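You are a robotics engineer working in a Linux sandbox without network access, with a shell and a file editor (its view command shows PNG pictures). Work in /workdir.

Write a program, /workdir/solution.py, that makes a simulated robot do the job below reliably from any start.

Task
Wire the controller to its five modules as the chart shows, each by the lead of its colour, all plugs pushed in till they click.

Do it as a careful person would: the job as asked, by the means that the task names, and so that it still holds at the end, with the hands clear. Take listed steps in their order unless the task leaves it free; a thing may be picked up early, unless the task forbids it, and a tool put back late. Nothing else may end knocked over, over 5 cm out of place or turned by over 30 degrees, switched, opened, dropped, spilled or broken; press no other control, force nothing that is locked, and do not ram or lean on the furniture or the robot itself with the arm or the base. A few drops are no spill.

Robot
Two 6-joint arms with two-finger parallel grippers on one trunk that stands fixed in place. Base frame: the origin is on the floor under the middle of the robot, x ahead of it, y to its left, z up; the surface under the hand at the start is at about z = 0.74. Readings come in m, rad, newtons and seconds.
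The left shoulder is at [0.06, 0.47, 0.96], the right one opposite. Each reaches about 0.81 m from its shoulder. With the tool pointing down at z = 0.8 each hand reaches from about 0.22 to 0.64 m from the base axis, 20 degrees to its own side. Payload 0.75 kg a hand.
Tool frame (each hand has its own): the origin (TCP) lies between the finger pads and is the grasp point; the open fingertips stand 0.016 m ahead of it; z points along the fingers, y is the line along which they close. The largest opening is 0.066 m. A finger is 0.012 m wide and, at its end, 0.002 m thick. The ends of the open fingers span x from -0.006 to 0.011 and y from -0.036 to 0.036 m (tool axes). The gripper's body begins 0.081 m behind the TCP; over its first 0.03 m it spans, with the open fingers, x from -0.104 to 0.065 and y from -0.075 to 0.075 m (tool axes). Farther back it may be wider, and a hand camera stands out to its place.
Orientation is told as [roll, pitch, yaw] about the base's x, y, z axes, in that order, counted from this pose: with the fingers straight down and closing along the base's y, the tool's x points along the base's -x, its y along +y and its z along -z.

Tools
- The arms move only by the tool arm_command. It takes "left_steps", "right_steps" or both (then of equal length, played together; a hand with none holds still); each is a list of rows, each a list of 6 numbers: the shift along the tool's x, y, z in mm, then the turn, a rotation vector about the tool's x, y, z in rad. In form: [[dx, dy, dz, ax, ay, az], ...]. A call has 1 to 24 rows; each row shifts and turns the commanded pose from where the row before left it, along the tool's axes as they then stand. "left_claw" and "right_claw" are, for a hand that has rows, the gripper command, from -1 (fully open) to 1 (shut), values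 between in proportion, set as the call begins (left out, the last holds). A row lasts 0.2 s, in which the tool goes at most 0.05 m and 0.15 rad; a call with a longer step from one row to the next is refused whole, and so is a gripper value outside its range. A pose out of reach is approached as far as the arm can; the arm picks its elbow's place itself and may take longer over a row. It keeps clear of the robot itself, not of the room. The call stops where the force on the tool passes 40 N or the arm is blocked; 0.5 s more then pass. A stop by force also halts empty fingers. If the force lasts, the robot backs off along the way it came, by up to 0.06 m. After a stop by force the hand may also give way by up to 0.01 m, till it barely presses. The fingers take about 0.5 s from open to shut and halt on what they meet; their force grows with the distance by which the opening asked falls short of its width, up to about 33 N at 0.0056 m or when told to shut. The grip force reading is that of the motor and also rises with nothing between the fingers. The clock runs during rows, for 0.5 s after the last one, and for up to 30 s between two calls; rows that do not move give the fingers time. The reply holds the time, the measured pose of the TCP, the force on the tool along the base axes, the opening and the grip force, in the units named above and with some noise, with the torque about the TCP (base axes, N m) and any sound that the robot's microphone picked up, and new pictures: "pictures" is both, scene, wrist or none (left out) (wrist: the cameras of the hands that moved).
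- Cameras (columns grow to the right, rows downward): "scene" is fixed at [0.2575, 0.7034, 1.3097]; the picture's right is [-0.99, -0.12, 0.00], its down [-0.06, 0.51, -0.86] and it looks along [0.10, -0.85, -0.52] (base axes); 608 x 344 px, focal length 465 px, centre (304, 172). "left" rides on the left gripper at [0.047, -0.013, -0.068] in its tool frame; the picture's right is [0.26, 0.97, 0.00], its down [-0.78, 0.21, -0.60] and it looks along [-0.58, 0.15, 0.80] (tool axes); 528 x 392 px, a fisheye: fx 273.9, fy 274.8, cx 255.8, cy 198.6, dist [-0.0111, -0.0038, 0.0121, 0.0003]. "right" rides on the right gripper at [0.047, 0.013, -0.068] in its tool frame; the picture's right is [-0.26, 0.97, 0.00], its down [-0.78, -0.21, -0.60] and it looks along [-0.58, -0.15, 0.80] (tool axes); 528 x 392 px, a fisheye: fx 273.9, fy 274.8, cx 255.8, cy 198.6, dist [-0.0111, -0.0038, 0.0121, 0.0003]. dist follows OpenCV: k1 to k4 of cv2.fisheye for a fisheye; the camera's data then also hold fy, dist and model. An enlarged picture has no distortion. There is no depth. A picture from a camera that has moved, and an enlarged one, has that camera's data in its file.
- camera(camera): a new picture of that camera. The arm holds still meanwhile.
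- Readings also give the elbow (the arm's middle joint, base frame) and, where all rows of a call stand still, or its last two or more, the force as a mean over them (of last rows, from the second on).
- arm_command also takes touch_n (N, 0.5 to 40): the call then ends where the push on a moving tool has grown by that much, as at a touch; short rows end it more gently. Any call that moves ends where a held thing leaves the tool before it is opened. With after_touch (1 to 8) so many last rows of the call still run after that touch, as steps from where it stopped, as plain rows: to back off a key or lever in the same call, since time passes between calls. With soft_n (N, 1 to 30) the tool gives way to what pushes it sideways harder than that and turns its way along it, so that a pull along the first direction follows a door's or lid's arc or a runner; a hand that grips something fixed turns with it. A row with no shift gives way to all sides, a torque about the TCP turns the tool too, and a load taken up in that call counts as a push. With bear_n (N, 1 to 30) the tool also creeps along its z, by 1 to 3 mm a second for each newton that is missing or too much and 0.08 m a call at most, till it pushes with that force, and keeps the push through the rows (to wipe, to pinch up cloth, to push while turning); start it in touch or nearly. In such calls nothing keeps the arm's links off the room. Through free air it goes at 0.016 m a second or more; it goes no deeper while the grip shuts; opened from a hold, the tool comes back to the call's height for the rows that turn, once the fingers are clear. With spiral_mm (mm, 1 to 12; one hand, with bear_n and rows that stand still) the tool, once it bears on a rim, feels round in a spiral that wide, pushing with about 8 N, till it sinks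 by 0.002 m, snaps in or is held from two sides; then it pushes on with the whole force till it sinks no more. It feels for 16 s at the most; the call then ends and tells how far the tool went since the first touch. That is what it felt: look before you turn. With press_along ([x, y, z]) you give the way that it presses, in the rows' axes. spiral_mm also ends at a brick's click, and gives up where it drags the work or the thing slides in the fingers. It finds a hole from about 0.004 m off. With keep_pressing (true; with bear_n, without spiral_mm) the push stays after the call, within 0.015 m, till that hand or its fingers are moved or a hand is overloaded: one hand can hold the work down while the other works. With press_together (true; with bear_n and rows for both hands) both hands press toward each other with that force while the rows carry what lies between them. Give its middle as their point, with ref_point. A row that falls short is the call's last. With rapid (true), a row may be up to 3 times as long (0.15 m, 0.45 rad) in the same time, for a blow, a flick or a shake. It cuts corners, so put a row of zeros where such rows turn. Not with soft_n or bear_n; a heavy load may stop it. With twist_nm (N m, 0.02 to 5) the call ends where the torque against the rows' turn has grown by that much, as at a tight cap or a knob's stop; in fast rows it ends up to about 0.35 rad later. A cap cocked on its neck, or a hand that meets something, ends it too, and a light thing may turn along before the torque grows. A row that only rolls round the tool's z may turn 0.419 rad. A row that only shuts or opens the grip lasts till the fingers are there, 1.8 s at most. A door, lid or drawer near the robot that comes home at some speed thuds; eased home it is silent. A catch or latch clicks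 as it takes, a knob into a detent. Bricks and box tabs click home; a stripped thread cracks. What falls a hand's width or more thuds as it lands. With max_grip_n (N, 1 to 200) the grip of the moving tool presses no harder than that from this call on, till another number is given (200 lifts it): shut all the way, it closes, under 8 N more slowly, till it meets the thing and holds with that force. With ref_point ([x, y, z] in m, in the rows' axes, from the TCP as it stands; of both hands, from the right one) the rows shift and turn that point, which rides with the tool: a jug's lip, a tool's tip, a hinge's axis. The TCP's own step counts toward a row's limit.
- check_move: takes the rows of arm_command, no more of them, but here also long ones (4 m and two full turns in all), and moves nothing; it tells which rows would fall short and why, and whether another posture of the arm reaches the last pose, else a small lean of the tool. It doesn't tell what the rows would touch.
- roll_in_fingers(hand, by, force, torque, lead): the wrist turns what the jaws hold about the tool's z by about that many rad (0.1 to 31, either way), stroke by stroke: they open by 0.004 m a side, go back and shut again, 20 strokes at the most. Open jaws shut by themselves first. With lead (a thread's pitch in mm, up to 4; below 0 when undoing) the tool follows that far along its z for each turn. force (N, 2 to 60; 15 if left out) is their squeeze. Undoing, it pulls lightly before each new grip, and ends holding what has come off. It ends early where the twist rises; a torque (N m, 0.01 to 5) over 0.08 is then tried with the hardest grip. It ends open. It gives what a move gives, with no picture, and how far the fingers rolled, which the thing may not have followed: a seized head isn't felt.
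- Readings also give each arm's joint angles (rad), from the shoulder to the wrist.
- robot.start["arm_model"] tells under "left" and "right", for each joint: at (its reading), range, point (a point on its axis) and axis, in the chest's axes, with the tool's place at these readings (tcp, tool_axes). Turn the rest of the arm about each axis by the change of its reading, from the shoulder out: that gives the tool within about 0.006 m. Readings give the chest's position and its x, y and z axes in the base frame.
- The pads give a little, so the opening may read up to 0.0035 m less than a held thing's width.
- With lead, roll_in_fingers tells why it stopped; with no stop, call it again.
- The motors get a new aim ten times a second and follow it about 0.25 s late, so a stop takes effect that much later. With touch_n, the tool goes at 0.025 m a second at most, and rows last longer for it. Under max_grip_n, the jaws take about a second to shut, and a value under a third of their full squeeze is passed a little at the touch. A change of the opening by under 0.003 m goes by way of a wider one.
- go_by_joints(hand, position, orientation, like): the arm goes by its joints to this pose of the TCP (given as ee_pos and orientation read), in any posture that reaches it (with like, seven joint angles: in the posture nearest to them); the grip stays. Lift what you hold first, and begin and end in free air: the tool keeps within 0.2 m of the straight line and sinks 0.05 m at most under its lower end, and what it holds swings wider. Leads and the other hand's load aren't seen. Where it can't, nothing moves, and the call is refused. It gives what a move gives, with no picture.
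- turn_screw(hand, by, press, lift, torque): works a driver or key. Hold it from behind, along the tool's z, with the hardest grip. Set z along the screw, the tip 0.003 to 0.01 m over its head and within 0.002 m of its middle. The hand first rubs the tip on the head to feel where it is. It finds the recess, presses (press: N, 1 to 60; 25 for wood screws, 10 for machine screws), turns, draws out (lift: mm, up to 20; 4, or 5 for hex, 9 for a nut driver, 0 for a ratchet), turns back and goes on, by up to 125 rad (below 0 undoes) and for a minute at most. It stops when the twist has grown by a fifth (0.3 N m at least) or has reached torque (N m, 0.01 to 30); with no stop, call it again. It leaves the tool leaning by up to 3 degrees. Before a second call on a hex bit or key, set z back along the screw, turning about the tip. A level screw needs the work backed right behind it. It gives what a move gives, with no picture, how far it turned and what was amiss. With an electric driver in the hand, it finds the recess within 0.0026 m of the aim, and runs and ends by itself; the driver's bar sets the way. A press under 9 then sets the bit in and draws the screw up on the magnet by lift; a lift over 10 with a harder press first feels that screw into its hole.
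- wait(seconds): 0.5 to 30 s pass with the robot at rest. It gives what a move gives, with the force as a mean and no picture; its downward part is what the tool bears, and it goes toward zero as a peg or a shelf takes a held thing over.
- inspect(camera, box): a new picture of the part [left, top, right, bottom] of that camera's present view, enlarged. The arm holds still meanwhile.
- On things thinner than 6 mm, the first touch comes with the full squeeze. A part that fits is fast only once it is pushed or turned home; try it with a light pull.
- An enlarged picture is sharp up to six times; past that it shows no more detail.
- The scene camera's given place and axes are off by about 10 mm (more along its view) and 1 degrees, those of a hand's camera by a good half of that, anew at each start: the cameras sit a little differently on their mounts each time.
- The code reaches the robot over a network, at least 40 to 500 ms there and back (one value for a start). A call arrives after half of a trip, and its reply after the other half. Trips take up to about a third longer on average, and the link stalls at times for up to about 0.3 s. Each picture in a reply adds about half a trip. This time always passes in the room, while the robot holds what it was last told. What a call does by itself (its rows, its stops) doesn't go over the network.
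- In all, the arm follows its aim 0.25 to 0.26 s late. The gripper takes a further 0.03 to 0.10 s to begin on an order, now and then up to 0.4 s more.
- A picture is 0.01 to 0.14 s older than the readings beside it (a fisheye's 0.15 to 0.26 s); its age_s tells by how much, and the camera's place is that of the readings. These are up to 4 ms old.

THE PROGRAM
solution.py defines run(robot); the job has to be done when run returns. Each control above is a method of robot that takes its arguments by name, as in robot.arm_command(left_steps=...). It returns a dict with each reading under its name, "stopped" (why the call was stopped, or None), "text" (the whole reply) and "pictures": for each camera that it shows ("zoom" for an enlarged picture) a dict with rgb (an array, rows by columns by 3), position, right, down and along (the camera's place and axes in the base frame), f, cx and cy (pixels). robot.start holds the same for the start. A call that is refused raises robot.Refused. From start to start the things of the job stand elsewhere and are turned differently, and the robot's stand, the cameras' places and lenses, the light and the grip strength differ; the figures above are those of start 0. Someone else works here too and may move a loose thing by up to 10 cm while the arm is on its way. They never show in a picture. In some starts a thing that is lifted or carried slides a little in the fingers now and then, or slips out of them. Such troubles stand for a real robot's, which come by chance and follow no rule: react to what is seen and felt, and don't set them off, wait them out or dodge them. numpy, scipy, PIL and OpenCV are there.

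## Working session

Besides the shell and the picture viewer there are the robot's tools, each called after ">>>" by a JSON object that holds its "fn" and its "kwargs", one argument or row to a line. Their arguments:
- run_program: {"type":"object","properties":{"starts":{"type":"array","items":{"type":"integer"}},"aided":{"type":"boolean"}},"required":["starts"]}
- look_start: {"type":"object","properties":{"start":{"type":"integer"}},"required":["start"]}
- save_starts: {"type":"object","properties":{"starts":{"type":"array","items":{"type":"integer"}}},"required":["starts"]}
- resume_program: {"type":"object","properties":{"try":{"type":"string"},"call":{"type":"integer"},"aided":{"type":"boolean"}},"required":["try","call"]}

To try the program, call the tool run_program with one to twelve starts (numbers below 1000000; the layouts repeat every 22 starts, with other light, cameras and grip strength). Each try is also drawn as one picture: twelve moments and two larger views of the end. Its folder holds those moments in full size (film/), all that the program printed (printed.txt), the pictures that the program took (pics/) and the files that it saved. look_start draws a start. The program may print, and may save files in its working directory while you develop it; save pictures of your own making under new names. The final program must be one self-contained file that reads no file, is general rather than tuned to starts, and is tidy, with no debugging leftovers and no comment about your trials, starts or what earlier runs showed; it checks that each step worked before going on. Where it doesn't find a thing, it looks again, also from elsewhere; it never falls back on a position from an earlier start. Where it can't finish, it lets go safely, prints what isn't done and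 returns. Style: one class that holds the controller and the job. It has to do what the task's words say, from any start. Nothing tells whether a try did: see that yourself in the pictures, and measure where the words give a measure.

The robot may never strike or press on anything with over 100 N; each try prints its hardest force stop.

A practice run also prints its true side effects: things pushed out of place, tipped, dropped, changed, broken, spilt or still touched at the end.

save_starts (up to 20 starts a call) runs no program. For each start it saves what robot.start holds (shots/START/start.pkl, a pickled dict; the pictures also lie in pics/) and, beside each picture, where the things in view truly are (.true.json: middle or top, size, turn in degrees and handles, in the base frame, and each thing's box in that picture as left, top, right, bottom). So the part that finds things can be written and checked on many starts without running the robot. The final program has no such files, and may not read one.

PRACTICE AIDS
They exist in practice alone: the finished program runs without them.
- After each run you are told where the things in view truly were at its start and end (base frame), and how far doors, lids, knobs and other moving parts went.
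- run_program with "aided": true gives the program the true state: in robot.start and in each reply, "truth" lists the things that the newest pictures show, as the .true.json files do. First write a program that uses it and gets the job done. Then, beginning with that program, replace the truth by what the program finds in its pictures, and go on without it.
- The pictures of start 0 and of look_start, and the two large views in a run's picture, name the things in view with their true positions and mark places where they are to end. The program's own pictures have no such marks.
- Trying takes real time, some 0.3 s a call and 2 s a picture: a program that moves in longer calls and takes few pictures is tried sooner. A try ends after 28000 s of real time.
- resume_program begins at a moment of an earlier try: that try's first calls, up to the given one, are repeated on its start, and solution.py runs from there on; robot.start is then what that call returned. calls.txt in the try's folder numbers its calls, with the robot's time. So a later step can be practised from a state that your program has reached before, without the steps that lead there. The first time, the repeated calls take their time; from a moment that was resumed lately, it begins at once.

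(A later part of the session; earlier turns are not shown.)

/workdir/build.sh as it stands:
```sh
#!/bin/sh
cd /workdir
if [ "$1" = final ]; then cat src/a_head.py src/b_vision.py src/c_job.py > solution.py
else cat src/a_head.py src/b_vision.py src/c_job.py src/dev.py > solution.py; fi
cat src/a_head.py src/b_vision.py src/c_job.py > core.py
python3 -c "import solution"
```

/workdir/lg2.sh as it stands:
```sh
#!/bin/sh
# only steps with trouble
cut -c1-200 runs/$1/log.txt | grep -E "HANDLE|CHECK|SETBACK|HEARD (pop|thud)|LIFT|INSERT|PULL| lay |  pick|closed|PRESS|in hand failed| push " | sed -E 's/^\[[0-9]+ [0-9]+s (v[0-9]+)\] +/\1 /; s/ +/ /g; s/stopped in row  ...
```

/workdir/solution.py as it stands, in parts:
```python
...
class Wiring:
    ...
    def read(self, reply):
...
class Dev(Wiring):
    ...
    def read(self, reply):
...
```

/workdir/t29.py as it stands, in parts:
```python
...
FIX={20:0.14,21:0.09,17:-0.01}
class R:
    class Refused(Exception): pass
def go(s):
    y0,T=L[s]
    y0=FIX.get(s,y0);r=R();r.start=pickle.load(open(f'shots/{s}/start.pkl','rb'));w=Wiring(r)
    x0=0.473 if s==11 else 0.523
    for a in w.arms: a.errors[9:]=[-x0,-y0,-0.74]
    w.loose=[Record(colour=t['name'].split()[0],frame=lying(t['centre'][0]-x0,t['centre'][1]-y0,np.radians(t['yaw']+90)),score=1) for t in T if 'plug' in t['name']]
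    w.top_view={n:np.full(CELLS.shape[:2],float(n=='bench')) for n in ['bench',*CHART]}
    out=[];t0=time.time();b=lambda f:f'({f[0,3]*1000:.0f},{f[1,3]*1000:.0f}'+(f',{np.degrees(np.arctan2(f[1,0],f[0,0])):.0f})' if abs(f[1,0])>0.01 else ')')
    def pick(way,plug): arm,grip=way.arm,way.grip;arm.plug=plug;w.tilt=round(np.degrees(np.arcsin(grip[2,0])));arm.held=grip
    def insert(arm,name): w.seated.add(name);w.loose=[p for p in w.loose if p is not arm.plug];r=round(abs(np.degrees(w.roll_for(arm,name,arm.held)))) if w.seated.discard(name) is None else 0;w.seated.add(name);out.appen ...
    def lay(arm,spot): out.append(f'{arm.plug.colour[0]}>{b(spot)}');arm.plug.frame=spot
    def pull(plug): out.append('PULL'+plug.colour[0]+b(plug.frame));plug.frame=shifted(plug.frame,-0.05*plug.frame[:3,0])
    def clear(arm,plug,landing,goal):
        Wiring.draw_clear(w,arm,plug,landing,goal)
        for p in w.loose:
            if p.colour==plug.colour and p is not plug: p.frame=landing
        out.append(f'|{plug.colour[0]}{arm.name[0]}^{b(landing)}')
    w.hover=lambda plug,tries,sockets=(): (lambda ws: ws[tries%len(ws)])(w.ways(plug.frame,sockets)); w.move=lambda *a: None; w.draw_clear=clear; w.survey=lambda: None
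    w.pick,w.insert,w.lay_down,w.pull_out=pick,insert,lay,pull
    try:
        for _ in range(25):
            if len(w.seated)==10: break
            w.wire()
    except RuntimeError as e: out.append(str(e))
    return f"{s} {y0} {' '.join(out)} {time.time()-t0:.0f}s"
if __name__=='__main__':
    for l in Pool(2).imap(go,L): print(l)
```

>>> {"fn": "run_program", "kwargs": {
  "starts": [135,138,141,142,144,145,147,148,150,153,137,151]
}}

```text
start 135: the program ran to its end; ended at 1080 s after 608 calls; force stops 0; side effects: none; picture: runs/031_start135/film.png
truly, at the start (base frame, m): green lead middle [0.334, 0.046, 0.743]; green plug middle [0.44, 0.09, 0.747], turned -81.0 degrees; green plug middle [0.448, 0.036, 0.747], turned -81.0 degrees; white lead middle [0.325, -0.121, 0.744]; white plug middle [0.441, -0.105, 0.747], turned -95.0 degrees; white plug middle [0.431, -0.155, 0.747], turned -97.0 degrees; black lead middle [0.327, -0.197, 0.746]; black plug middle [0.435, -0.235, 0.747], turned -124.0 degrees; black plug middle [0.406, -0.279, 0.747], turned -125.0 degrees; yellow lead middle [0.275, 0.164, 0.743]; yellow plug middle [0.387, 0.189, 0.747], turned -91.0 degrees; yellow plug middle [0.386, 0.135, 0.747], turned -91.0 degrees; red lead middle [0.276, -0.042, 0.743]; red plug middle [0.383, -0.001, 0.747], turned -83.0 degrees; red plug middle [0.39, -0.055, 0.747], turned -83.0 degrees; top cover middle [0.433, -0.405, 0.747], turned -90.0 degrees
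truly, at the end (base frame, m): green lead middle [0.41, 0.11, 0.765]; green plug middle [0.508, 0.03, 0.782], turned 92.0 degrees; green plug middle [0.508, 0.205, 0.781], turned -89.0 degrees; white lead middle [0.401, 0.116, 0.763]; white plug middle [0.508, 0.14, 0.782], turned -89.0 degrees; white plug middle [0.508, 0.07, 0.782], turned -81.0 degrees; black lead middle [0.407, -0.139, 0.762]; black plug middle [0.508, -0.158, 0.782], turned -91.0 degrees; black plug middle [0.508, -0.09, 0.782], turned -90.0 degrees; yellow lead middle [0.411, -0.115, 0.765]; yellow plug middle [0.508, -0.01, 0.781], turned -91.0 degrees; yellow plug middle [0.508, -0.22, 0.782], turned -90.0 degrees; red lead middle [0.417, -0.161, 0.767]; red plug middle [0.507, -0.282, 0.781], turned -91.0 degrees; red plug middle [0.507, -0.05, 0.781], turned 87.0 degrees; divider disc middle [0.348, -0.43, 0.747], turned -90.0 degrees
All ten plugs have clicked in.
seated 10 {'snap': 10, 'pop': 0} setbacks 0 1333s

start 138: the program ran to its end; ended at 1371 s after 717 calls; force stops 0; side effects: none; picture: runs/031_start138/film.png
truly, at the start (base frame, m): green lead middle [0.267, 0.116, 0.744]; green plug middle [0.371, 0.176, 0.748], turned -73.0 degrees; green plug middle [0.381, 0.094, 0.748], turned -83.0 degrees; white lead middle [0.258, -0.046, 0.743]; white plug middle [0.36, 0.006, 0.747], turned -77.0 degrees; white plug middle [0.373, -0.046, 0.747], turned -77.0 degrees; black lead middle [0.375, -0.068, 0.743]; black plug middle [0.484, -0.024, 0.747], turned -111.0 degrees; black plug middle [0.465, -0.074, 0.747], turned -111.0 degrees; yellow lead middle [0.376, 0.156, 0.744]; yellow plug middle [0.463, 0.231, 0.747], turned -64.0 degrees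; yellow plug middle [0.489, 0.181, 0.747], turned -64.0 degrees; red lead middle [0.366, 0.112, 0.744]; red plug middle [0.481, 0.135, 0.748], turned -91.0 degrees; red plug middle [0.475, 0.082, 0.747], turned -88.0 degrees; top cover middle [0.433, -0.305, 0.747], turned -90.0 degrees
truly, at the end (base frame, m): green lead middle [0.408, 0.213, 0.763]; green plug middle [0.508, 0.13, 0.782], turned 90.0 degrees; green plug middle [0.508, 0.305, 0.781], turned -90.0 degrees; white lead middle [0.399, 0.217, 0.763]; white plug middle [0.508, 0.24, 0.782], turned -90.0 degrees; white plug middle [0.508, 0.17, 0.782], turned -89.0 degrees; black lead middle [0.411, -0.059, 0.761]; black plug middle [0.508, 0.01, 0.782], turned -91.0 degrees; black plug middle [0.507, -0.057, 0.782], turned -92.0 degrees; yellow lead middle [0.413, -0.013, 0.775]; yellow plug middle [0.507, 0.089, 0.782], turned -87.0 degrees; yellow plug middle [0.508, -0.12, 0.782], turned -88.0 degrees; red lead middle [0.416, -0.069, 0.763]; red plug middle [0.508, -0.182, 0.782], turned 89.0 degrees; red plug middle [0.508, 0.05, 0.782], turned -90.0 degrees; lamp core middle [0.343, -0.405, 0.752], turned -90.0 degrees
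All ten plugs have clicked in.
seated 10 {'snap': 11, 'pop': 1} setbacks 1 1693s

start 141: the program ran to its end; ended at 1013 s after 560 calls; force stops 0; side effects: none; picture: runs/031_start141/film.png
truly, at the start (base frame, m): green lead middle [0.384, 0.214, 0.743]; green plug middle [0.497, 0.196, 0.747], turned -113.0 degrees; green plug middle [0.476, 0.146, 0.747], turned -113.0 degrees; white lead middle [0.299, 0.004, 0.743]; white plug middle [0.413, -0.011, 0.747], turned -111.0 degrees; white plug middle [0.393, -0.062, 0.747], turned -111.0 degrees; black lead middle [0.266, -0.141, 0.743]; black plug middle [0.377, -0.11, 0.747], turned -88.0 degrees; black plug middle [0.379, -0.164, 0.747], turned -88.0 degrees; yellow lead middle [0.282, 0.26, 0.744]; yellow plug middle [0.395, 0.279, 0.747], turned -94.0 degrees; yellow plug middle [0.392, 0.225, 0.748], turned -94.0 degrees; red lead middle [0.353, 0.095, 0.743]; red plug middle [0.467, 0.096, 0.747], turned -103.0 degrees; red plug middle [0.455, 0.043, 0.747], turned -103.0 degrees; divider disc middle [0.348, -0.33, 0.747], turned -90.0 degrees
truly, at the end (base frame, m): green lead middle [0.407, 0.21, 0.776]; green plug middle [0.508, 0.13, 0.781], turned 92.0 degrees; green plug middle [0.508, 0.305, 0.781], turned -90.0 degrees; white lead middle [0.405, 0.2, 0.762]; white plug middle [0.507, 0.17, 0.781], turned 102.0 degrees; white plug middle [0.508, 0.24, 0.781], turned -89.0 degrees; black lead middle [0.399, -0.026, 0.757]; black plug middle [0.508, 0.01, 0.781], turned -90.0 degrees; black plug middle [0.507, -0.057, 0.781], turned -92.0 degrees; yellow lead middle [0.409, -0.015, 0.766]; yellow plug middle [0.508, 0.09, 0.782], turned -89.0 degrees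; yellow plug middle [0.508, -0.12, 0.782], turned -91.0 degrees; red lead middle [0.414, -0.067, 0.763]; red plug middle [0.508, 0.05, 0.782], turned -90.0 degrees; red plug middle [0.507, -0.182, 0.781], turned -88.0 degrees; lamp core middle [0.343, -0.405, 0.752], turned -90.0 degrees
All ten plugs have clicked in.
seated 10 {'snap': 10, 'pop': 0} setbacks 0 1196s

start 142: the program ran to its end; ended at 1118 s after 660 calls; force stops 0; side effects: none; picture: runs/031_start142/film.png
truly, at the start (base frame, m): green lead middle [0.349, 0.069, 0.743]; green plug middle [0.455, 0.112, 0.747], turned -81.0 degrees; green plug middle [0.463, 0.059, 0.747], turned -81.0 degrees; white lead middle [0.293, -0.133, 0.745]; white plug middle [0.406, -0.106, 0.748], turned -81.0 degrees; white plug middle [0.404, -0.159, 0.747], turned -96.0 degrees; black lead middle [0.357, -0.191, 0.743]; black plug middle [0.475, -0.196, 0.747], turned -114.0 degrees; black plug middle [0.453, -0.245, 0.747], turned -114.0 degrees; yellow lead middle [0.264, 0.22, 0.743]; yellow plug middle [0.377, 0.203, 0.747], turned -113.0 degrees; yellow plug middle [0.356, 0.152, 0.747], turned -113.0 degrees; red lead middle [0.368, -0.097, 0.743]; red plug middle [0.473, -0.053, 0.747], turned -82.0 degrees; red plug middle [0.483, -0.107, 0.747], turned -81.0 degrees; top cover middle [0.433, -0.405, 0.747], turned -90.0 degrees
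truly, at the end (base frame, m): green lead middle [0.407, 0.117, 0.759]; green plug middle [0.508, 0.205, 0.782], turned -90.0 degrees; green plug middle [0.508, 0.03, 0.782], turned -90.0 degrees; white lead middle [0.4, 0.11, 0.76]; white plug middle [0.508, 0.14, 0.782], turned -90.0 degrees; white plug middle [0.508, 0.07, 0.782], turned -90.0 degrees; black lead middle [0.409, -0.135, 0.761]; black plug middle [0.508, -0.158, 0.782], turned -91.0 degrees; black plug middle [0.508, -0.09, 0.782], turned -90.0 degrees; yellow lead middle [0.41, -0.114, 0.762]; yellow plug middle [0.508, -0.01, 0.782], turned -91.0 degrees; yellow plug middle [0.508, -0.22, 0.782], turned -90.0 degrees; red lead middle [0.415, -0.165, 0.762]; red plug middle [0.507, -0.281, 0.782], turned -93.0 degrees; red plug middle [0.508, -0.051, 0.782], turned 92.0 degrees; divider disc middle [0.348, -0.43, 0.747], turned -90.0 degrees
All ten plugs have clicked in.
seated 10 {'snap': 10, 'pop': 0} setbacks 1 1542s

start 144: the program ran to its end; ended at 1137 s after 664 calls; force stops 0; side effects: none; picture: runs/031_start144/film.png
truly, at the start (base frame, m): green lead middle [0.28, 0.081, 0.743]; green plug middle [0.394, 0.097, 0.747], turned -96.0 degrees; green plug middle [0.388, 0.043, 0.747], turned -96.0 degrees; white lead middle [0.277, -0.102, 0.745]; white plug middle [0.389, -0.125, 0.747], turned -114.0 degrees; white plug middle [0.366, -0.174, 0.747], turned -115.0 degrees; black lead middle [0.355, -0.323, 0.743]; black plug middle [0.443, -0.249, 0.747], turned -64.0 degrees; black plug middle [0.467, -0.298, 0.747], turned -64.0 degrees; yellow lead middle [0.304, 0.231, 0.743]; yellow plug middle [0.412, 0.189, 0.747], turned -125.0 degrees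; yellow plug middle [0.38, 0.145, 0.747], turned -125.0 degrees; red lead middle [0.357, -0.078, 0.743]; red plug middle [0.459, -0.026, 0.747], turned -76.0 degrees; red plug middle [0.472, -0.078, 0.747], turned -76.0 degrees; top cover middle [0.433, -0.405, 0.747], turned -90.0 degrees
truly, at the end (base frame, m): green lead middle [0.408, 0.111, 0.769]; green plug middle [0.508, 0.029, 0.782], turned 92.0 degrees; green plug middle [0.508, 0.205, 0.782], turned -90.0 degrees; white lead middle [0.399, 0.099, 0.764]; white plug middle [0.508, 0.069, 0.782], turned 91.0 degrees; white plug middle [0.508, 0.14, 0.782], turned 91.0 degrees; black lead middle [0.4, -0.13, 0.768]; black plug middle [0.508, -0.158, 0.781], turned -91.0 degrees; black plug middle [0.507, -0.089, 0.781], turned 85.0 degrees; yellow lead middle [0.41, -0.111, 0.762]; yellow plug middle [0.507, -0.01, 0.781], turned -93.0 degrees; yellow plug middle [0.507, -0.219, 0.781], turned -93.0 degrees; red lead middle [0.419, -0.162, 0.761]; red plug middle [0.507, -0.282, 0.781], turned -91.0 degrees; red plug middle [0.507, -0.05, 0.781], turned 89.0 degrees; divider disc middle [0.348, -0.43, 0.747], turned -90.0 degrees
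All ten plugs have clicked in.
seated 10 {'snap': 10, 'pop': 0} setbacks 0 1466s

start 145: the program ran to its end; ended at 959 s after 611 calls; force stops 0; side effects: none; picture: runs/031_start145/film.png
truly, at the start (base frame, m): green lead middle [0.307, 0.147, 0.744]; green plug middle [0.42, 0.143, 0.747], turned -109.0 degrees; green plug middle [0.409, 0.086, 0.747], turned -104.0 degrees; white lead middle [0.308, -0.143, 0.746]; white plug middle [0.41, -0.105, 0.747], turned 115.0 degrees; white plug middle [0.416, -0.153, 0.748], turned 79.0 degrees; black lead middle [0.342, -0.191, 0.743]; black plug middle [0.455, -0.17, 0.747], turned -93.0 degrees; black plug middle [0.452, -0.224, 0.747], turned -93.0 degrees; yellow lead middle [0.316, 0.213, 0.743]; yellow plug middle [0.404, 0.285, 0.747], turned -63.0 degrees; yellow plug middle [0.43, 0.237, 0.747], turned -65.0 degrees; red lead middle [0.352, -0.029, 0.743]; red plug middle [0.453, 0.026, 0.747], turned -74.0 degrees; red plug middle [0.466, -0.026, 0.747], turned -79.0 degrees; divider disc middle [0.348, -0.38, 0.747], turned -90.0 degrees
truly, at the end (base frame, m): green lead middle [0.407, 0.16, 0.77]; green plug middle [0.508, 0.08, 0.781], turned 93.0 degrees; green plug middle [0.507, 0.255, 0.781], turned -89.0 degrees; white lead middle [0.4, 0.155, 0.768]; white plug middle [0.508, 0.19, 0.782], turned -89.0 degrees; white plug middle [0.508, 0.12, 0.782], turned -89.0 degrees; black lead middle [0.4, -0.086, 0.769]; black plug middle [0.508, -0.108, 0.782], turned -91.0 degrees; black plug middle [0.508, -0.04, 0.781], turned 88.0 degrees; yellow lead middle [0.41, -0.064, 0.767]; yellow plug middle [0.508, 0.039, 0.782], turned -89.0 degrees; yellow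 plug middle [0.508, -0.17, 0.782], turned -91.0 degrees; red lead middle [0.415, -0.117, 0.761]; red plug middle [0.508, 0.0, 0.782], turned -91.0 degrees; red plug middle [0.508, -0.232, 0.782], turned -90.0 degrees; divider disc middle [0.348, -0.38, 0.747], turned -90.0 degrees
All ten plugs have clicked in.
seated 10 {'snap': 10, 'pop': 0} setbacks 0 1209s

start 147: the program ran to its end; ended at 1028 s after 624 calls; force stops 0; side effects: none; picture: runs/031_start147/film.png
truly, at the start (base frame, m): green lead middle [0.273, 0.178, 0.743]; green plug middle [0.384, 0.205, 0.747], turned -90.0 degrees; green plug middle [0.384, 0.15, 0.747], turned -90.0 degrees; white lead middle [0.373, -0.016, 0.743]; white plug middle [0.486, -0.038, 0.747], turned -114.0 degrees; white plug middle [0.463, -0.087, 0.747], turned -114.0 degrees; black lead middle [0.355, -0.152, 0.743]; black plug middle [0.469, -0.155, 0.747], turned -105.0 degrees; black plug middle [0.455, -0.207, 0.747], turned -105.0 degrees; yellow lead middle [0.274, 0.273, 0.743]; yellow plug middle [0.38, 0.319, 0.747], turned -80.0 degrees; yellow plug middle [0.389, 0.265, 0.747], turned -80.0 degrees; red lead middle [0.31, 0.037, 0.744]; red plug middle [0.41, 0.094, 0.747], turned -72.0 degrees; red plug middle [0.425, 0.044, 0.748], turned -79.0 degrees; divider disc middle [0.348, -0.33, 0.747], turned -90.0 degrees
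truly, at the end (base frame, m): green lead middle [0.408, 0.212, 0.77]; green plug middle [0.508, 0.13, 0.782], turned 91.0 degrees; green plug middle [0.507, 0.305, 0.781], turned -90.0 degrees; white lead middle [0.4, 0.205, 0.758]; white plug middle [0.508, 0.24, 0.782], turned -90.0 degrees; white plug middle [0.508, 0.17, 0.781], turned -90.0 degrees; black lead middle [0.405, -0.046, 0.756]; black plug middle [0.508, 0.01, 0.782], turned -89.0 degrees; black plug middle [0.508, -0.058, 0.782], turned -91.0 degrees; yellow lead middle [0.428, -0.012, 0.771]; yellow plug middle [0.508, -0.119, 0.782], turned -91.0 degrees; yellow plug middle [0.508, 0.09, 0.782], turned -89.0 degrees; red lead middle [0.415, -0.068, 0.761]; red plug middle [0.507, 0.05, 0.782], turned -89.0 degrees; red plug middle [0.508, -0.181, 0.782], turned -91.0 degrees; lamp core middle [0.343, -0.405, 0.752], turned -90.0 degrees
All ten plugs have clicked in.
seated 10 {'snap': 10, 'pop': 0} setbacks 0 1261s

start 148: the program ran to its end; ended at 1082 s after 621 calls; force stops 0; side effects: none; picture: runs/031_start148/film.png
truly, at the start (base frame, m): green lead middle [0.365, 0.175, 0.743]; green plug middle [0.467, 0.23, 0.747], turned -74.0 degrees; green plug middle [0.478, 0.177, 0.747], turned -75.0 degrees; white lead middle [0.356, 0.019, 0.743]; white plug middle [0.473, 0.024, 0.747], turned -109.0 degrees; white plug middle [0.455, -0.027, 0.747], turned -109.0 degrees; black lead middle [0.293, -0.127, 0.743]; black plug middle [0.387, -0.061, 0.747], turned -68.0 degrees; black plug middle [0.407, -0.111, 0.747], turned -68.0 degrees; yellow lead middle [0.269, 0.315, 0.743]; yellow plug middle [0.371, 0.367, 0.747], turned -77.0 degrees; yellow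 plug middle [0.383, 0.314, 0.747], turned -77.0 degrees; red lead middle [0.3, 0.132, 0.744]; red plug middle [0.412, 0.108, 0.748], turned -112.0 degrees; red plug middle [0.39, 0.06, 0.747], turned -116.0 degrees; top cover middle [0.433, -0.255, 0.747], turned -90.0 degrees
truly, at the end (base frame, m): green lead middle [0.407, 0.263, 0.764]; green plug middle [0.507, 0.18, 0.781], turned 93.0 degrees; green plug middle [0.507, 0.355, 0.781], turned -89.0 degrees; white lead middle [0.401, 0.249, 0.775]; white plug middle [0.507, 0.22, 0.781], turned 95.0 degrees; white plug middle [0.508, 0.29, 0.781], turned -90.0 degrees; black lead middle [0.4, 0.022, 0.757]; black plug middle [0.508, 0.06, 0.782], turned -90.0 degrees; black plug middle [0.507, -0.007, 0.781], turned -90.0 degrees; yellow lead middle [0.41, 0.035, 0.763]; yellow plug middle [0.507, 0.139, 0.781], turned -89.0 degrees; yellow plug middle [0.508, -0.07, 0.782], turned -91.0 degrees; red lead middle [0.414, -0.016, 0.763]; red plug middle [0.508, 0.1, 0.782], turned -89.0 degrees; red plug middle [0.508, -0.132, 0.781], turned -91.0 degrees; lamp core middle [0.343, -0.355, 0.752], turned -90.0 degrees
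All ten plugs have clicked in.
seated 10 {'snap': 10, 'pop': 0} setbacks 1 1348s

start 150: the program ran to its end; ended at 995 s after 578 calls; force stops 0; side effects: none; picture: runs/031_start150/film.png
truly, at the start (base frame, m): green lead middle [0.303, 0.22, 0.743]; green plug middle [0.418, 0.208, 0.747], turned -109.0 degrees; green plug middle [0.4, 0.157, 0.747], turned -109.0 degrees; white lead middle [0.353, -0.034, 0.743]; white plug middle [0.467, -0.022, 0.747], turned -98.0 degrees; white plug middle [0.46, -0.075, 0.747], turned -98.0 degrees; black lead middle [0.282, -0.177, 0.743]; black plug middle [0.38, -0.118, 0.747], turned -72.0 degrees; black plug middle [0.397, -0.17, 0.747], turned -72.0 degrees; yellow lead middle [0.3, 0.344, 0.743]; yellow plug middle [0.415, 0.331, 0.747], turned -110.0 degrees; yellow plug middle [0.396, 0.28, 0.747], turned -110.0 degrees; red lead middle [0.355, 0.101, 0.743]; red plug middle [0.469, 0.084, 0.747], turned -112.0 degrees; red plug middle [0.449, 0.034, 0.747], turned -112.0 degrees; top cover middle [0.433, -0.305, 0.747], turned -90.0 degrees
truly, at the end (base frame, m): green lead middle [0.41, 0.211, 0.765]; green plug middle [0.508, 0.13, 0.781], turned 96.0 degrees; green plug middle [0.507, 0.305, 0.781], turned -88.0 degrees; white lead middle [0.399, 0.212, 0.762]; white plug middle [0.508, 0.24, 0.782], turned -90.0 degrees; white plug middle [0.508, 0.17, 0.781], turned -89.0 degrees; black lead middle [0.399, -0.027, 0.761]; black plug middle [0.508, 0.01, 0.782], turned -90.0 degrees; black plug middle [0.508, -0.058, 0.782], turned -91.0 degrees; yellow lead middle [0.409, -0.014, 0.765]; yellow plug middle [0.507, 0.09, 0.781], turned -89.0 degrees; yellow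 plug middle [0.508, -0.12, 0.782], turned -90.0 degrees; red lead middle [0.418, -0.068, 0.762]; red plug middle [0.508, -0.182, 0.782], turned 92.0 degrees; red plug middle [0.507, 0.049, 0.781], turned -89.0 degrees; lamp core middle [0.343, -0.405, 0.752], turned -90.0 degrees
All ten plugs have clicked in.
seated 10 {'snap': 10, 'pop': 0} setbacks 0 1201s

start 153: the program ran to its end; ended at 1033 s after 617 calls; force stops 0; side effects: none; picture: runs/031_start153/film.png
truly, at the start (base frame, m): green lead middle [0.293, 0.235, 0.745]; green plug middle [0.403, 0.203, 0.747], turned -115.0 degrees; green plug middle [0.377, 0.157, 0.747], turned -119.0 degrees; white lead middle [0.304, -0.004, 0.743]; white plug middle [0.419, -0.01, 0.747], turned -107.0 degrees; white plug middle [0.403, -0.062, 0.747], turned -107.0 degrees; black lead middle [0.359, -0.142, 0.743]; black plug middle [0.472, -0.165, 0.747], turned -115.0 degrees; black plug middle [0.449, -0.214, 0.747], turned -115.0 degrees; yellow lead middle [0.285, 0.285, 0.744]; yellow plug middle [0.39, 0.333, 0.747], turned -81.0 degrees; yellow plug middle [0.398, 0.281, 0.747], turned -80.0 degrees; red lead middle [0.277, 0.082, 0.743]; red plug middle [0.389, 0.106, 0.747], turned -92.0 degrees; red plug middle [0.388, 0.052, 0.747], turned -92.0 degrees; divider disc middle [0.348, -0.33, 0.747], turned -90.0 degrees
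truly, at the end (base frame, m): green lead middle [0.407, 0.214, 0.766]; green plug middle [0.508, 0.13, 0.782], turned 91.0 degrees; green plug middle [0.508, 0.305, 0.782], turned -89.0 degrees; white lead middle [0.399, 0.198, 0.769]; white plug middle [0.507, 0.17, 0.781], turned 92.0 degrees; white plug middle [0.507, 0.24, 0.781], turned -89.0 degrees; black lead middle [0.404, -0.041, 0.755]; black plug middle [0.508, 0.01, 0.782], turned -89.0 degrees; black plug middle [0.508, -0.058, 0.781], turned -91.0 degrees; yellow lead middle [0.427, -0.015, 0.771]; yellow plug middle [0.508, 0.09, 0.782], turned 93.0 degrees; yellow plug middle [0.508, -0.12, 0.782], turned 89.0 degrees; red lead middle [0.414, -0.068, 0.761]; red plug middle [0.507, 0.049, 0.781], turned -89.0 degrees; red plug middle [0.508, -0.182, 0.782], turned -91.0 degrees; lamp core middle [0.343, -0.405, 0.752], turned -90.0 degrees
All ten plugs have clicked in.
seated 10 {'snap': 10, 'pop': 0} setbacks 0 1654s

start 137: the program ran to its end; ended at 1096 s after 591 calls; force stops 0; side effects: none; picture: runs/031_start137/film.png
truly, at the start (base frame, m): green lead middle [0.364, 0.194, 0.743]; green plug middle [0.478, 0.178, 0.747], turned -112.0 degrees; green plug middle [0.458, 0.128, 0.747], turned -112.0 degrees; white lead middle [0.328, -0.056, 0.745]; white plug middle [0.432, -0.006, 0.747], turned -78.0 degrees; white plug middle [0.443, -0.059, 0.747], turned -80.0 degrees; black lead middle [0.398, -0.094, 0.743]; black plug middle [0.503, -0.141, 0.747], turned -128.0 degrees; black plug middle [0.47, -0.184, 0.747], turned -128.0 degrees; yellow lead middle [0.321, 0.292, 0.743]; yellow plug middle [0.434, 0.314, 0.747], turned -93.0 degrees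; yellow plug middle [0.431, 0.26, 0.747], turned -93.0 degrees; red lead middle [0.357, 0.066, 0.743]; red plug middle [0.471, 0.086, 0.747], turned -94.0 degrees; red plug middle [0.467, 0.032, 0.747], turned -94.0 degrees; top cover middle [0.433, -0.305, 0.747], turned -90.0 degrees
truly, at the end (base frame, m): green lead middle [0.408, 0.21, 0.768]; green plug middle [0.508, 0.13, 0.781], turned 92.0 degrees; green plug middle [0.507, 0.305, 0.781], turned -90.0 degrees; white lead middle [0.401, 0.205, 0.762]; white plug middle [0.508, 0.24, 0.781], turned -90.0 degrees; white plug middle [0.507, 0.17, 0.781], turned -89.0 degrees; black lead middle [0.401, -0.027, 0.755]; black plug middle [0.507, 0.01, 0.781], turned -89.0 degrees; black plug middle [0.508, -0.058, 0.782], turned -91.0 degrees; yellow lead middle [0.41, -0.015, 0.762]; yellow plug middle [0.508, 0.09, 0.782], turned -89.0 degrees; yellow plug middle [0.508, -0.12, 0.782], turned -91.0 degrees; red lead middle [0.415, -0.065, 0.762]; red plug middle [0.508, 0.049, 0.782], turned -89.0 degrees; red plug middle [0.507, -0.181, 0.781], turned -91.0 degrees; lamp core middle [0.343, -0.405, 0.752], turned -90.0 degrees
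All ten plugs have clicked in.
seated 10 {'snap': 10, 'pop': 0} setbacks 0 1309s

start 151: the program ran to its end; ended at 978 s after 597 calls; force stops 0; side effects: none; picture: runs/031_start151/film.png
truly, at the start (base frame, m): green lead middle [0.297, 0.035, 0.743]; green plug middle [0.396, 0.092, 0.747], turned -74.0 degrees; green plug middle [0.412, 0.04, 0.747], turned -74.0 degrees; white lead middle [0.31, -0.136, 0.743]; white plug middle [0.422, -0.106, 0.747], turned -87.0 degrees; white plug middle [0.421, -0.143, 0.747], turned -79.0 degrees; black lead middle [0.379, -0.219, 0.743]; black plug middle [0.486, -0.26, 0.747], turned -125.0 degrees; black plug middle [0.456, -0.305, 0.747], turned -124.0 degrees; yellow lead middle [0.382, 0.136, 0.743]; yellow plug middle [0.488, 0.128, 0.747], turned -96.0 degrees; yellow plug middle [0.483, 0.074, 0.747], turned -96.0 degrees; red lead middle [0.306, -0.037, 0.743]; red plug middle [0.416, -0.004, 0.747], turned -87.0 degrees; red plug middle [0.419, -0.058, 0.747], turned -87.0 degrees; divider disc middle [0.348, -0.43, 0.747], turned -90.0 degrees
truly, at the end (base frame, m): green lead middle [0.406, 0.117, 0.76]; green plug middle [0.508, 0.205, 0.782], turned -90.0 degrees; green plug middle [0.508, 0.03, 0.782], turned -90.0 degrees; white lead middle [0.412, 0.124, 0.766]; white plug middle [0.508, 0.069, 0.781], turned -88.0 degrees; white plug middle [0.508, 0.14, 0.782], turned 90.0 degrees; black lead middle [0.4, -0.131, 0.76]; black plug middle [0.508, -0.09, 0.782], turned -91.0 degrees; black plug middle [0.508, -0.158, 0.782], turned -90.0 degrees; yellow lead middle [0.413, -0.108, 0.761]; yellow plug middle [0.507, -0.011, 0.782], turned -87.0 degrees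; yellow plug middle [0.507, -0.219, 0.781], turned -92.0 degrees; red lead middle [0.417, -0.163, 0.766]; red plug middle [0.508, -0.282, 0.782], turned -90.0 degrees; red plug middle [0.508, -0.05, 0.781], turned 90.0 degrees; divider disc middle [0.348, -0.43, 0.747], turned -90.0 degrees
All ten plugs have clicked in.
seated 10 {'snap': 10, 'pop': 0} setbacks 0 1265s
```

```bash
cd /workdir && cp -r src src_031 && for r in 138 142 148; do echo == $r; ./lg2.sh 031_start$r; done; grep -h -E "SHORT|thud" runs/031_start*/log.txt | cut -c1-200; sed -e 's/x0=0.473 if s==11 else 0.523/x0=0.523/' -e 's/a.errors\[9:\]=\[-x0,-y0,-0.74\]/a.errors[9:]=[-x0-DX,-(y0 if DY is None else DY),-0.74]/' -e 's/Pool(2).imap(go,L)/Pool(2).imap(go,[0,1,3,7,16,19])/' -e 's/^class R:/DX=float(sys.argv[1]);DY=float(sys.argv[2]) if sys.argv[2:] else None\nclass R:/' t29.py > t58.py; for a in "0.05" "-0.1" "0 -0.06" "0 0.19"; do echo "== $a"; OMP_NUM_THREADS=1 python3 t58.py $a | cut -c1-260; done
```

```text
== 138
v99 white (-160,-84;11) 2 s 0 pick left 20 (-162,-84,9 yaw 9 p-18) in hand failed [14, 4, 13, 14, 5] 0.0132 v102 SETBACK the plug does not sit in the fingers as it should lay (-200,-60;15) v102 HEARD pop
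v112 CHECK lost {'LAMP'} strays []
v116 yellow (-36,-182;-50) 1 s 0 PULL closed 0.002

== 142
v78 black (-71,-234;-22) 2 s 0 pick right 20 (-67,-235,9 yaw -24) LIFT (-130,-40;0) INSERT VALVE 0 in hand failed [15, 11, 15, 17, 11] 0.0133 v83 SETBACK the plug does not sit in the fingers as it should lay (-100,-130;15)

== 148
v102 yellow (-137,-164;5) 1 s 0 pick right 20 (-142,-161,13 yaw 4 p19) closed 0.0 v105 SETBACK the fingers did not close on the plug alone

== 0.05
0 0.04 |br^(-170,-80) VALVr12 OUT3r24 |yl^(-180,-70) OUT1r24 LAMP |gl^(-130,70) BUTT IN2r12 |wr^(-180,-50) w>(-130,-140) |wl^(-130,80) SENS IN1 |rr^(-130,-20) MOTO OUT2/28r12 5s
1 0.14 |gl^(-130,60) BUTT IN2 |wl^(-130,80) SENS IN1 |br^(-130,-110) VALVr24 OUT3r24 |rl^(-130,-170) OUT2r12 MOTO |yl^(-130,-170) OUT1/16 LAMPr12 4s
3 -0.01 |wr^(-230,40) w>(-120,-100) |wl^(-180,80) SENS IN1r12 |br^(-130,-100) VALV OUT3r12 |rr^(-130,-40) MOTO OUT2r12 |yl^(-130,-20) OUT1r24 LAMP |gl^(-130,40) BUTT IN2r12 6s
7 0.04 |gl^(-130,40) BUTT IN2r12 |wr^(-180,-10) w>(-130,-130) |wl^(-130,80) SENS IN1 |rl^(-130,-70) OUT2r24 MOTO |br^(-130,-80) VALVr12 OUT3r24 |yl^(-130,-70) OUT1r12 LAMP 6s
16 0.14 |gl^(-130,40) BUTT IN2 |wl^(-130,80) SENS IN1 |br^(-170,-130) VALVr24 OUT3r24 |rl^(-130,-170) OUT2r12 MOTO |yl^(-130,-170) OUT1 LAMPr24 5s
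19 -0.01 |yl^(-200,-20) OUT1r24 LAMP |gl^(-130,60) BUTT IN2r24 |wr^(-190,40) w>(-140,-100,-15) |wl^(-130,80) SENS IN1r12 |br^(-130,-100) VALV OUT3r12 |rr^(-130,-40) MOTO OUT2r12 5s
== -0.1
0 0.04 |br^(-170,-80) VALV b>(-130,-250,-30) OUT3 |yl^(-180,-70) OUT1 y>(-130,-250,-30) LAMP |gl^(-130,70) BUTT IN2 |wr^(-150,-100) w>(-130,-190) |wl^(-130,80) SENS/16 IN1 |rl^(-130,-70) OUT2 MOTO 5s
1 0.14 |gl^(-130,60) BUTT IN2 |wl^(-130,80) SENS IN1 |br^(-130,-110) VALV OUT3 |rl^(-130,-170) OUT2 MOTO |yl^(-130,-170) y>(-130,-80) |yr^(-130,-110) LAMP OUT1 4s
3 -0.01 |wr^(-180,50) w>(-120,-100) |wr^(-180,50) w>(-120,-100) |wl^(-130,250) w>(-170,80,-45) |wl^(-180,80) SENS w>(-130,250) IN1 |br^(-130,-100) VALV OUT3 |rr^(-130,-40) MOTO OUT2 |yl^(-130,-20) OUT1 LAMP |gl^(-130,40) BUTT IN2 6s
7 0.04 |gl^(-130,40) BUTT IN2 |wl^(-130,80) SENS/28 IN1 |rl^(-130,-70) OUT2 MOTO |br^(-130,-80) VALV OUT3 |yl^(-130,-70) y>(-130,20) |yl^(-130,-70) OUT1 LAMP 3s
16 0.14 |gl^(-130,40) BUTT IN2 |wl^(-130,80) SENS IN1 |br^(-130,-140) VALV OUT3 |rl^(-130,-170) OUT2 MOTO |yl^(-130,-170) OUT1 LAMP 3s
19 -0.01 |yl^(-200,-20) OUT1 y>(-130,-210,-45) LAMP |gl^(-130,60) BUTT IN2 |wr^(-130,50) w>(-120,-100) |wl^(-130,80) SENS IN1 |br^(-130,-100) VALV OUT3 |rr^(-130,-40) MOTO OUT2 4s
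== 0 -0.06
0 0.04 |br^(-170,-80) VALV OUT3 |yl^(-230,30) y>(-130,160,15) |yr^(-180,-60) LAMP OUT1r12 |gl^(-130,70) BUTT IN2r24 |wr^(-130,90) IN1r12 SENS |rr^(-130,-40) MOTO OUT2 5s
1 0.14 |gl^(-130,60) BUTT IN2r24 |wr^(-130,80) IN1r12 SENS |br^(-140,-80) VALV OUT3 |rr^(-130,-40) MOTO OUT2 |yl^(-130,30) y>(-130,120) |yr^(-130,-20) LAMP OUT1r12 4s
3 -0.01 |wr^(-180,90) IN1r24 SENS |br^(-130,-100) VALV OUT3 |rr^(-130,-40) MOTO OUT2 |yl^(-180,30) y>(-130,150) |yr^(-130,-10) LAMP OUT1 |gr^(-130,90) IN2r12 BUTT 4s
7 0.04 |gl^(-130,40) BUTT IN2r12 |wr^(-130,90) IN1r12 SENS |rr^(-130,-40) MOTO OUT2 |br^(-130,-80) VALV OUT3 |yl^(-130,30) y>(-130,120) |yr^(-130,-20) LAMP OUT1r12 4s
16 0.14 |gl^(-130,40) BUTT IN2r12 |wr^(-130,90) IN1r12 SENS |br^(-130,30) VALV/16 OUT3 |rr^(-130,-40) MOTO OUT2 |yl^(-130,30) y>(-130,120) |yr^(-130,-20) LAMP OUT1r12 4s
19 -0.01 |yl^(-210,30) y>(-130,160,15) |yr^(-200,-20) LAMP OUT1r12 |gl^(-130,60) BUTT IN2r24 |wr^(-130,90) IN1r12 SENS |br^(-130,-100) VALV OUT3 |rr^(-130,-40) MOTO OUT2 4s
== 0 0.19
0 0.04 |bl^(-230,-150) OUT3 VALVr12 |yl^(-220,-220) OUT1 LAMPr12 |gl^(-130,70) BUTT IN2 |wl^(-130,80) SENS IN1 |rl^(-130,-220) OUT2 MOTO 4s
1 0.14 |gl^(-130,60) BUTT IN2 |wl^(-130,80) SENS IN1 |br^(-130,-160) b>(-130,-250) |bl^(-180,-150) OUT3 VALVr12 |rl^(-130,-220) OUT2 MOTO |yl^(-130,-210) y>(-130,-120) |yr^(-130,-160) LAMPr12 OUT1 4s
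3 -0.01 |wl^(-180,80) SENS IN1 |bl^(-130,-150) OUT3 VALVr12 |rl^(-130,-220) OUT2 MOTO |yl^(-130,-210) OUT1/28 LAMPr12 |gl^(-130,40) BUTT IN2 4s
7 0.04 |gl^(-130,40) BUTT IN2 |wl^(-130,80) SENS IN1 |rl^(-170,-210) OUT2 MOTO |bl^(-130,-150) OUT3 VALVr12 |yl^(-130,-210) OUT1 LAMPr12 4s
16 0.14 |gl^(-130,40) BUTT IN2 |wl^(-130,80) SENS IN1 |bl^(-130,-150) OUT3 VALVr12 |rl^(-130,-220) OUT2 MOTO |yl^(-130,-210) OUT1/28 LAMPr12 4s
19 -0.01 |yl^(-130,-210) OUT1 LAMPr12 |gl^(-130,60) BUTT IN2 |wl^(-130,80) SENS IN1 |br^(-130,-160) b>(-130,-250) |bl^(-180,-150) OUT3/28 VALVr12 |rl^(-130,-220) OUT2 MOTO 4s
```

```bash
cd /workdir && sh build.sh final && awk 'length>120{print FILENAME": "FNR": "length}' solution.py; python3 - <<'EOF'
import ast,re
s=open('solution.py').read();t=ast.parse(s)
names=[n.name for n in ast.walk(t) if isinstance(n,ast.FunctionDef)]+[x.id for n in t.body if isinstance(n,ast.Assign) for tt in n.targets for x in ast.walk(tt) if isinstance(x,ast.Name)]
print([n for n in names if len(re.findall(r'\b'+n+r'\b',s))<2])
for f in ast.walk(t):
    if isinstance(f,ast.FunctionDef):
        st={n.id for n in ast.walk(f) if isinstance(n,ast.Name) and isinstance(n.ctx,ast.Store)}|{a.arg for a in f.args.args}
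        ld={n.id for n in ast.walk(f) if isinstance(n,ast.Name) and isinstance(n.ctx,ast.Load)}
        if st-ld-{'_','self'}: print(f.name,st-ld-{'_','self'})
        sh=st&set(n.name for n in t.body if isinstance(n,ast.FunctionDef))
        if sh: print('shadow',f.name,sh)
attrs=set(re.findall(r'\b(\w+)=',s));print([a for a in attrs if len(re.findall(r'\b'+a+r'\b',s))<2])
print(len(s.split('\n')))
EOF
sed -n '/^class Wiring/,$p' solution.py | sed -n 225,470p
```

```text
['run', '__init__']
['indexing', 'default', 'borderMode', 'like', 'orientation']
1371
    def look_at_grip(self, arm):
        """Measures where the held plug sits in the fingers; gives the picture, with the plug masked out."""
        view, tool = self.look(arm, GRIP_BOX), self.tool(arm)
        guesses = ((0, 0, 0), (4, 0, 0), (-4, 0, 0), (0, -5, 0), (0, 0, 0.25))
        frames = [nudged(tool @ arm.held, np.array([x * MM, 0, z * MM, 0, pitch, 0])) for x, z, pitch in guesses]
        fits = [fit_plug(view, frame, arm.plug.colour, IN_HAND) for frame in frames]
        best = max(fits, key=lambda fit: fit.hits + 2 * (fit is fits[0]))
        if arm.opening < 0.009 or best.hits < 12 or best.share < 0.52:
            raise RuntimeError("the plug does not sit in the fingers as it should")
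        arm.held = inv(tool) @ best.frame
        if cable_over(view, best.frame):
            raise RuntimeError("a cable has caught on the plug")
        outline = project(view, plug_outline(inv(view.camera) @ best.frame)[0][:, 0])
        cv2.fillConvexPoly(view.hidden, cv2.convexHull(outline.astype(np.int32)), 1)
        return view

    # ---- handling a plug

    def hover(self, plug, tries, sockets=(), tilts=TILTS, along=BODY):
        """Brings the open fingers over a plug, following it if it lies otherwise than thought.

        Gives the way in which it will be gripped: the best one, or a later one after so many tries.
        """
        for _ in range(4):
            ways = self.ways(plug.frame, sockets, tilts, along)
            if not ways:
                raise RuntimeError("the plug is out of reach")
            way = ways[tries % len(ways)]
            self.travel(way.arm, above(plug.frame, HOVER) @ inv(way.grip), opening=GRIP_OPENING)
            if not plug.loose:
                return way
            view = self.look(way.arm, HOVER_BOX)
            classify(view)
            found = find_plugs(view, plug.colour, PITCHES)
            if not found:
                raise RuntimeError("the plug is not where it was seen")
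            seen = max(found, key=lambda other: other.score - 10 * norm(gap(other.frame, plug.frame)[:2])).frame
            off, plug.frame = gap(plug.frame, seen), seen
            if norm(off[:2]) < 0.015 and norm(off[3:]) < 0.35 and self.can_hold(way.arm, seen, way.grip, bend=0.4):
                return way
        raise RuntimeError("the plug does not show clearly")

    def approach(self, way, frame, height, tolerance):
        if not self.can_hold(way.arm, frame, way.grip, bend=0.3):
            raise RuntimeError("the plug is out of reach")
        self.move(way.arm, above(frame, height) @ inv(way.grip), tolerance)

    def back_out(self, arm, frame, distance):
        """Draws what is gripped backward along the plug's line, out from under whatever lies across its nose."""
        grip = inv(self.tool(arm)) @ frame
        for part in (1, 0.6, 0.3):
            back = shifted(frame, -part * distance * levelled(frame)[:3, 0])
            if back[0, 3] > -0.3 and -0.33 < back[1, 3] < 0.27 and self.can_hold(arm, back, grip, bend=0.4):
                self.glide(arm, shifted(back, MM * Z) @ inv(grip), 2 * SLOW)
                return

    def take_hold(self, way, plug):
        """Closes the hovering fingers on a plug's body."""
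        self.approach(way, plug.frame, 13 * MM, 2 * MM)
        fit = fit_resting(self.look(way.arm, GRIP_BOX), plug.frame, plug.colour)
        if fit.hits < 10:
            raise RuntimeError("the plug is not under the fingers")
        if fit.share > 0.5:
            plug.frame = fit.frame
        self.approach(way, plug.frame, 0, 1.5 * MM)
        self.set_fingers(way.arm, 0)
        way.arm.held = way.grip

    def check_hold(self, arm):
        if not 0.011 < arm.opening < 0.0155:
            raise RuntimeError("the fingers did not close on the plug alone")

    def pick(self, way, plug):
        """Grips the plug below the hovering fingers and lifts it."""
        arm = way.arm
        self.take_hold(way, plug)
        if arm.opening > 0.009:
            self.back_out(arm, plug.frame, 0.03)
        self.check_hold(arm)
        arm.plug = plug
        self.rise(arm)
        self.look_at_grip(arm)

    def pull_out(self, plug):
        """Draws a plug that cannot be picked up into the open, by the cone behind its body."""
        way = self.hover(plug, 0, tilts=(20, 35, 0, 50, -20), along=CONE)
        self.approach(way, plug.frame, 0, 2 * MM)
        self.set_fingers(way.arm, 0)
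        self.back_out(way.arm, plug.frame, 0.05)
        self.let_go(way.arm)

    def unplug(self, plug):
        """Draws a plug out of its socket and lays it down, to be gripped afresh."""
        along = 0 if self.ways(plug.frame, tilts=TILTS[:4], along=0) else BODY
        way = self.hover(plug, self.setbacks[plug.colour] % 4, along=along)
        self.pick(way, plug)
        self.put_back(way.arm)

    def draw_clear(self, arm, plug, landing, goal):
        """Lifts the held plug till its lead hangs free of all others, and lets the far plug down on the landing."""
        x, y, _ = np.mean([plug.frame[:3, 3], *self.partner(plug)], 0) - 0.1 * plug.frame[:3, 0]
        foot = np.array([np.clip(x, -0.18, -0.12), y + arm.side * max(across(arm, y) - 0.03, 0), 0])
        way = [foot + height * Z for height in np.linspace(0.18, HANGING_HEIGHT, 4)]
        over = under_hand(arm, landing)
        aside = arm.side * max(arm.side * (goal[1, 3] - over[1]), 0.12)
        way += [over + [-back, part * aside, height] for back, part, height in DESCENT]
        for place in way:
            tool = aloft(arm, place)
            if tool is None:
                raise RuntimeError("the lead cannot be lifted clear")
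            self.move(arm, tool)

    def lay_down(self, arm, spot):
        """Comes down along the plug's own line, so that the cable trails behind it."""
        start = shifted(above(spot, 0.07), -0.035 * spot[:3, 0])
        if not self.can_hold(arm, start, arm.held, 0.3):
            start = above(spot, 0.07)
        self.travel(arm, start @ inv(arm.held))
        self.move(arm, above(spot, 1.5 * MM) @ inv(arm.held), 3 * MM)
        self.let_go(arm)

    def let_go(self, arm):
        arm.plug = None
        self.set_fingers(arm, GRIP_OPENING)
        self.rise(arm)

    def insert(self, arm, name):
        """Lines the held plug up by sight and pushes it in till it clicks."""
        roll = self.roll_for(arm, name, arm.held)
        if roll is None:
            raise RuntimeError("the socket is out of reach with this grip")
        correction = self.find_socket(arm, name, roll)
        for aside, up in ((0.3, 0), (0.3, 0), (0.3, 1.2), (0.3, -1.2), (-1.2, 0), (1.8, 0)):
            goal = shifted(at_socket(name, STANDOFF, roll), np.array([0, aside * arm.side, up]) * MM)
            correction = self.line_up(arm, name, goal, correction)
            lined_up = correction @ goal @ inv(arm.held)
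            if self.push(arm, lined_up):
                self.seated.add(name)
                self.leave_seated(arm, roll)
                return
            self.relax(arm)
            self.glide(arm, shifted(lined_up, -8 * MM * X), SLOW)
        raise RuntimeError("the plug did not click")

    def find_socket(self, arm, name, roll):
        """Looks for the hole past the held plug; gives the correction from true places to the arm's own reckoning."""
        self.travel(arm, at_socket(name, 0.022, roll) @ inv(arm.held))
        camera = self.sight(arm).camera
        correction = self.tool(arm) @ arm.mount @ inv(camera)
        for aside, up in ((-3, 0), (-7, -4), (-11, -1), (4, -5), (-3, 6), (-14, 3)):
            offset = np.array([0, aside * arm.side, up]) * MM
            self.move(arm, correction @ shifted(at_socket(name, 0.017, roll), offset) @ inv(arm.held))
            better = self.measure_socket(arm, name, correction)
            if better is not None:
                return better
        raise RuntimeError("the socket is not in sight")

    def measure_socket(self, arm, name, correction):
        view = self.look_at_grip(arm)
        if not 0.17 < arm.held[2, 0] < 0.68:
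            raise RuntimeError("the plug has swivelled in the fingers")
        reckoned, view.camera = view.camera, inv(correction) @ view.camera
        offset = find_hole(view, name)
        if offset is None:
            return None
        fit = fit_faces(view, shifted(view.camera, -offset), (2 * MM, 0.006), (3, 2), name)
        return reckoned @ inv(fit.camera) if fit.hole_hits >= 5 else None

    def line_up(self, arm, name, goal, correction):
        """Brings the held plug to the goal, looking again after each move; gives the newest correction."""
        for _ in range(4):
            self.move(arm, correction @ goal @ inv(arm.held), 1 * MM)
            better = self.measure_socket(arm, name, correction)
            correction = correction if better is None else better
            plug = inv(correction) @ self.tool(arm) @ arm.held
            off = apply(plug, PIN_TIP) - apply(goal, PIN_TIP)
            if abs(off[0]) < 2.5 * MM and norm(off[1:]) < 1.2 * MM and norm(gap(plug, goal)[3:]) < 0.05:
                return correction
        if norm(off[1:]) > 3 * MM:
            raise RuntimeError("something holds the plug back")
        return correction

    def push(self, arm, lined_up):
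        """Feeds the plug in along its line, pressing harder only while it goes deeper; tells whether it clicked."""
        snaps, tip, steer = self.heard["snap"], apply(arm.held, PIN_TIP), np.zeros(3)
        self.glide(arm, shifted(lined_up, (STANDOFF + 4 * MM) * X), SLOW / 2)
        for force, depth in PUSHES:
            way = apply(self.tool(arm), tip) - apply(lined_up, tip)
            if self.heard["snap"] > snaps or way[0] < STANDOFF + depth * MM or norm(way[1:]) > 5 * MM:
                break
            steer = np.clip(steer - 0.6 * way * [0, 1, 1], -3 * MM, 3 * MM)
            self.bear(arm, shifted(lined_up, (way[0] + 4 * MM) * X + steer), force)
        return self.heard["snap"] > snaps

    def leave_seated(self, arm, roll=0.0):
        """Presses a plug that has clicked to the bottom of its socket, and takes the hand away."""
        arm.plug = None
        self.bear(arm, shifted(self.tool(arm), 3 * MM * X), HOME_FORCE)
        self.relax(arm)
        self.set_fingers(arm, GRIP_OPENING)
        self.glide(arm, shifted(self.tool(arm), turn(roll * X) @ [-4 * MM, 0, 0.03]), 2 * SLOW)

    def press_home(self, name):
        """Presses a seated plug once more, since a tug at its lead may have eased it back without a sound."""
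        colour = next(colour for colour in CHART if name in CHART[colour])
        plug = Record(colour=colour, frame=at_socket(name, MM - PIN_LENGTH), loose=False)
        way = self.hover(plug, PRESS_TRIES - 1 - self.to_press.count(name))
        self.take_hold(way, plug)
        self.check_hold(way.arm)
        self.bear(way.arm, shifted(self.tool(way.arm), 3 * MM * X), 0.6 * HOME_FORCE)
        self.leave_seated(way.arm)
        self.to_press = [other for other in self.to_press if other != name]

    # ---- planning

    def can_hold(self, arm, frame, grip, bend=0.65):
        """Whether the hand can come down to this plug and lift it."""
        tool = frame @ inv(grip)
        others = [name for name in self.seated if norm(socket_place(name) - frame[:3, 3]) > 0.028]
        if not all(hand_is_clear(above(frame, height) @ inv(grip), others) for height in (0, 0.015, 0.03)):
            return False
        postures = (posture(arm, shifted(tool, height * Z), bend) for height in (0, CARRY_HEIGHT - tool[2, 3]))
        return all(q is not None and hand_corners(forward(arm, q)[0])[:, 0].min() > STAND for q in postures)

    def roll_for(self, arm, name, grip):
        """The least lean with which the arm reaches a socket on its own side, if possible with the elbow well bent."""
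        if across(arm, SOCKETS[name] * MM) > 0.022:
            return None
        choices = itertools.product((1.0, 0.85, 0.65), np.radians([0, -12, -24]) * arm.side)
        return next((roll for bend, roll in choices
                     if self.can_hold(arm, at_socket(name, -PIN_LENGTH, roll), grip, bend)), None)

    def ways(self, frame, sockets=(), tilts=TILTS, along=BODY):
        """Ways to grip a plug, best first; if some lead straight into one of these sockets, only those."""
        arms = sorted(self.arms, key=lambda arm: arm is not self.nearer_arm(frame[1, 3]))
        ways = [Record(arm=arm, grip=grip_frame(tilt, along), socket=None) for tilt in tilts for arm in arms]
        ways = [way for way in ways if self.can_hold(way.arm, frame, way.grip)]
        for way in ways:
            if sockets and 0.2 < way.grip[2, 0] < 0.5:
                name = sockets[-1 if way.arm.side > 0 else 0]
                way.socket = None if self.roll_for(way.arm, name, way.grip) is None else name
        return [way for way in ways if way.socket] or ways

    def partner(self, plug):
        """Where the other end of a plug's lead is, as a list of one place or none."""
        return ([socket_place(name) for name in CHART[plug.colour] if name in self.seated]
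```

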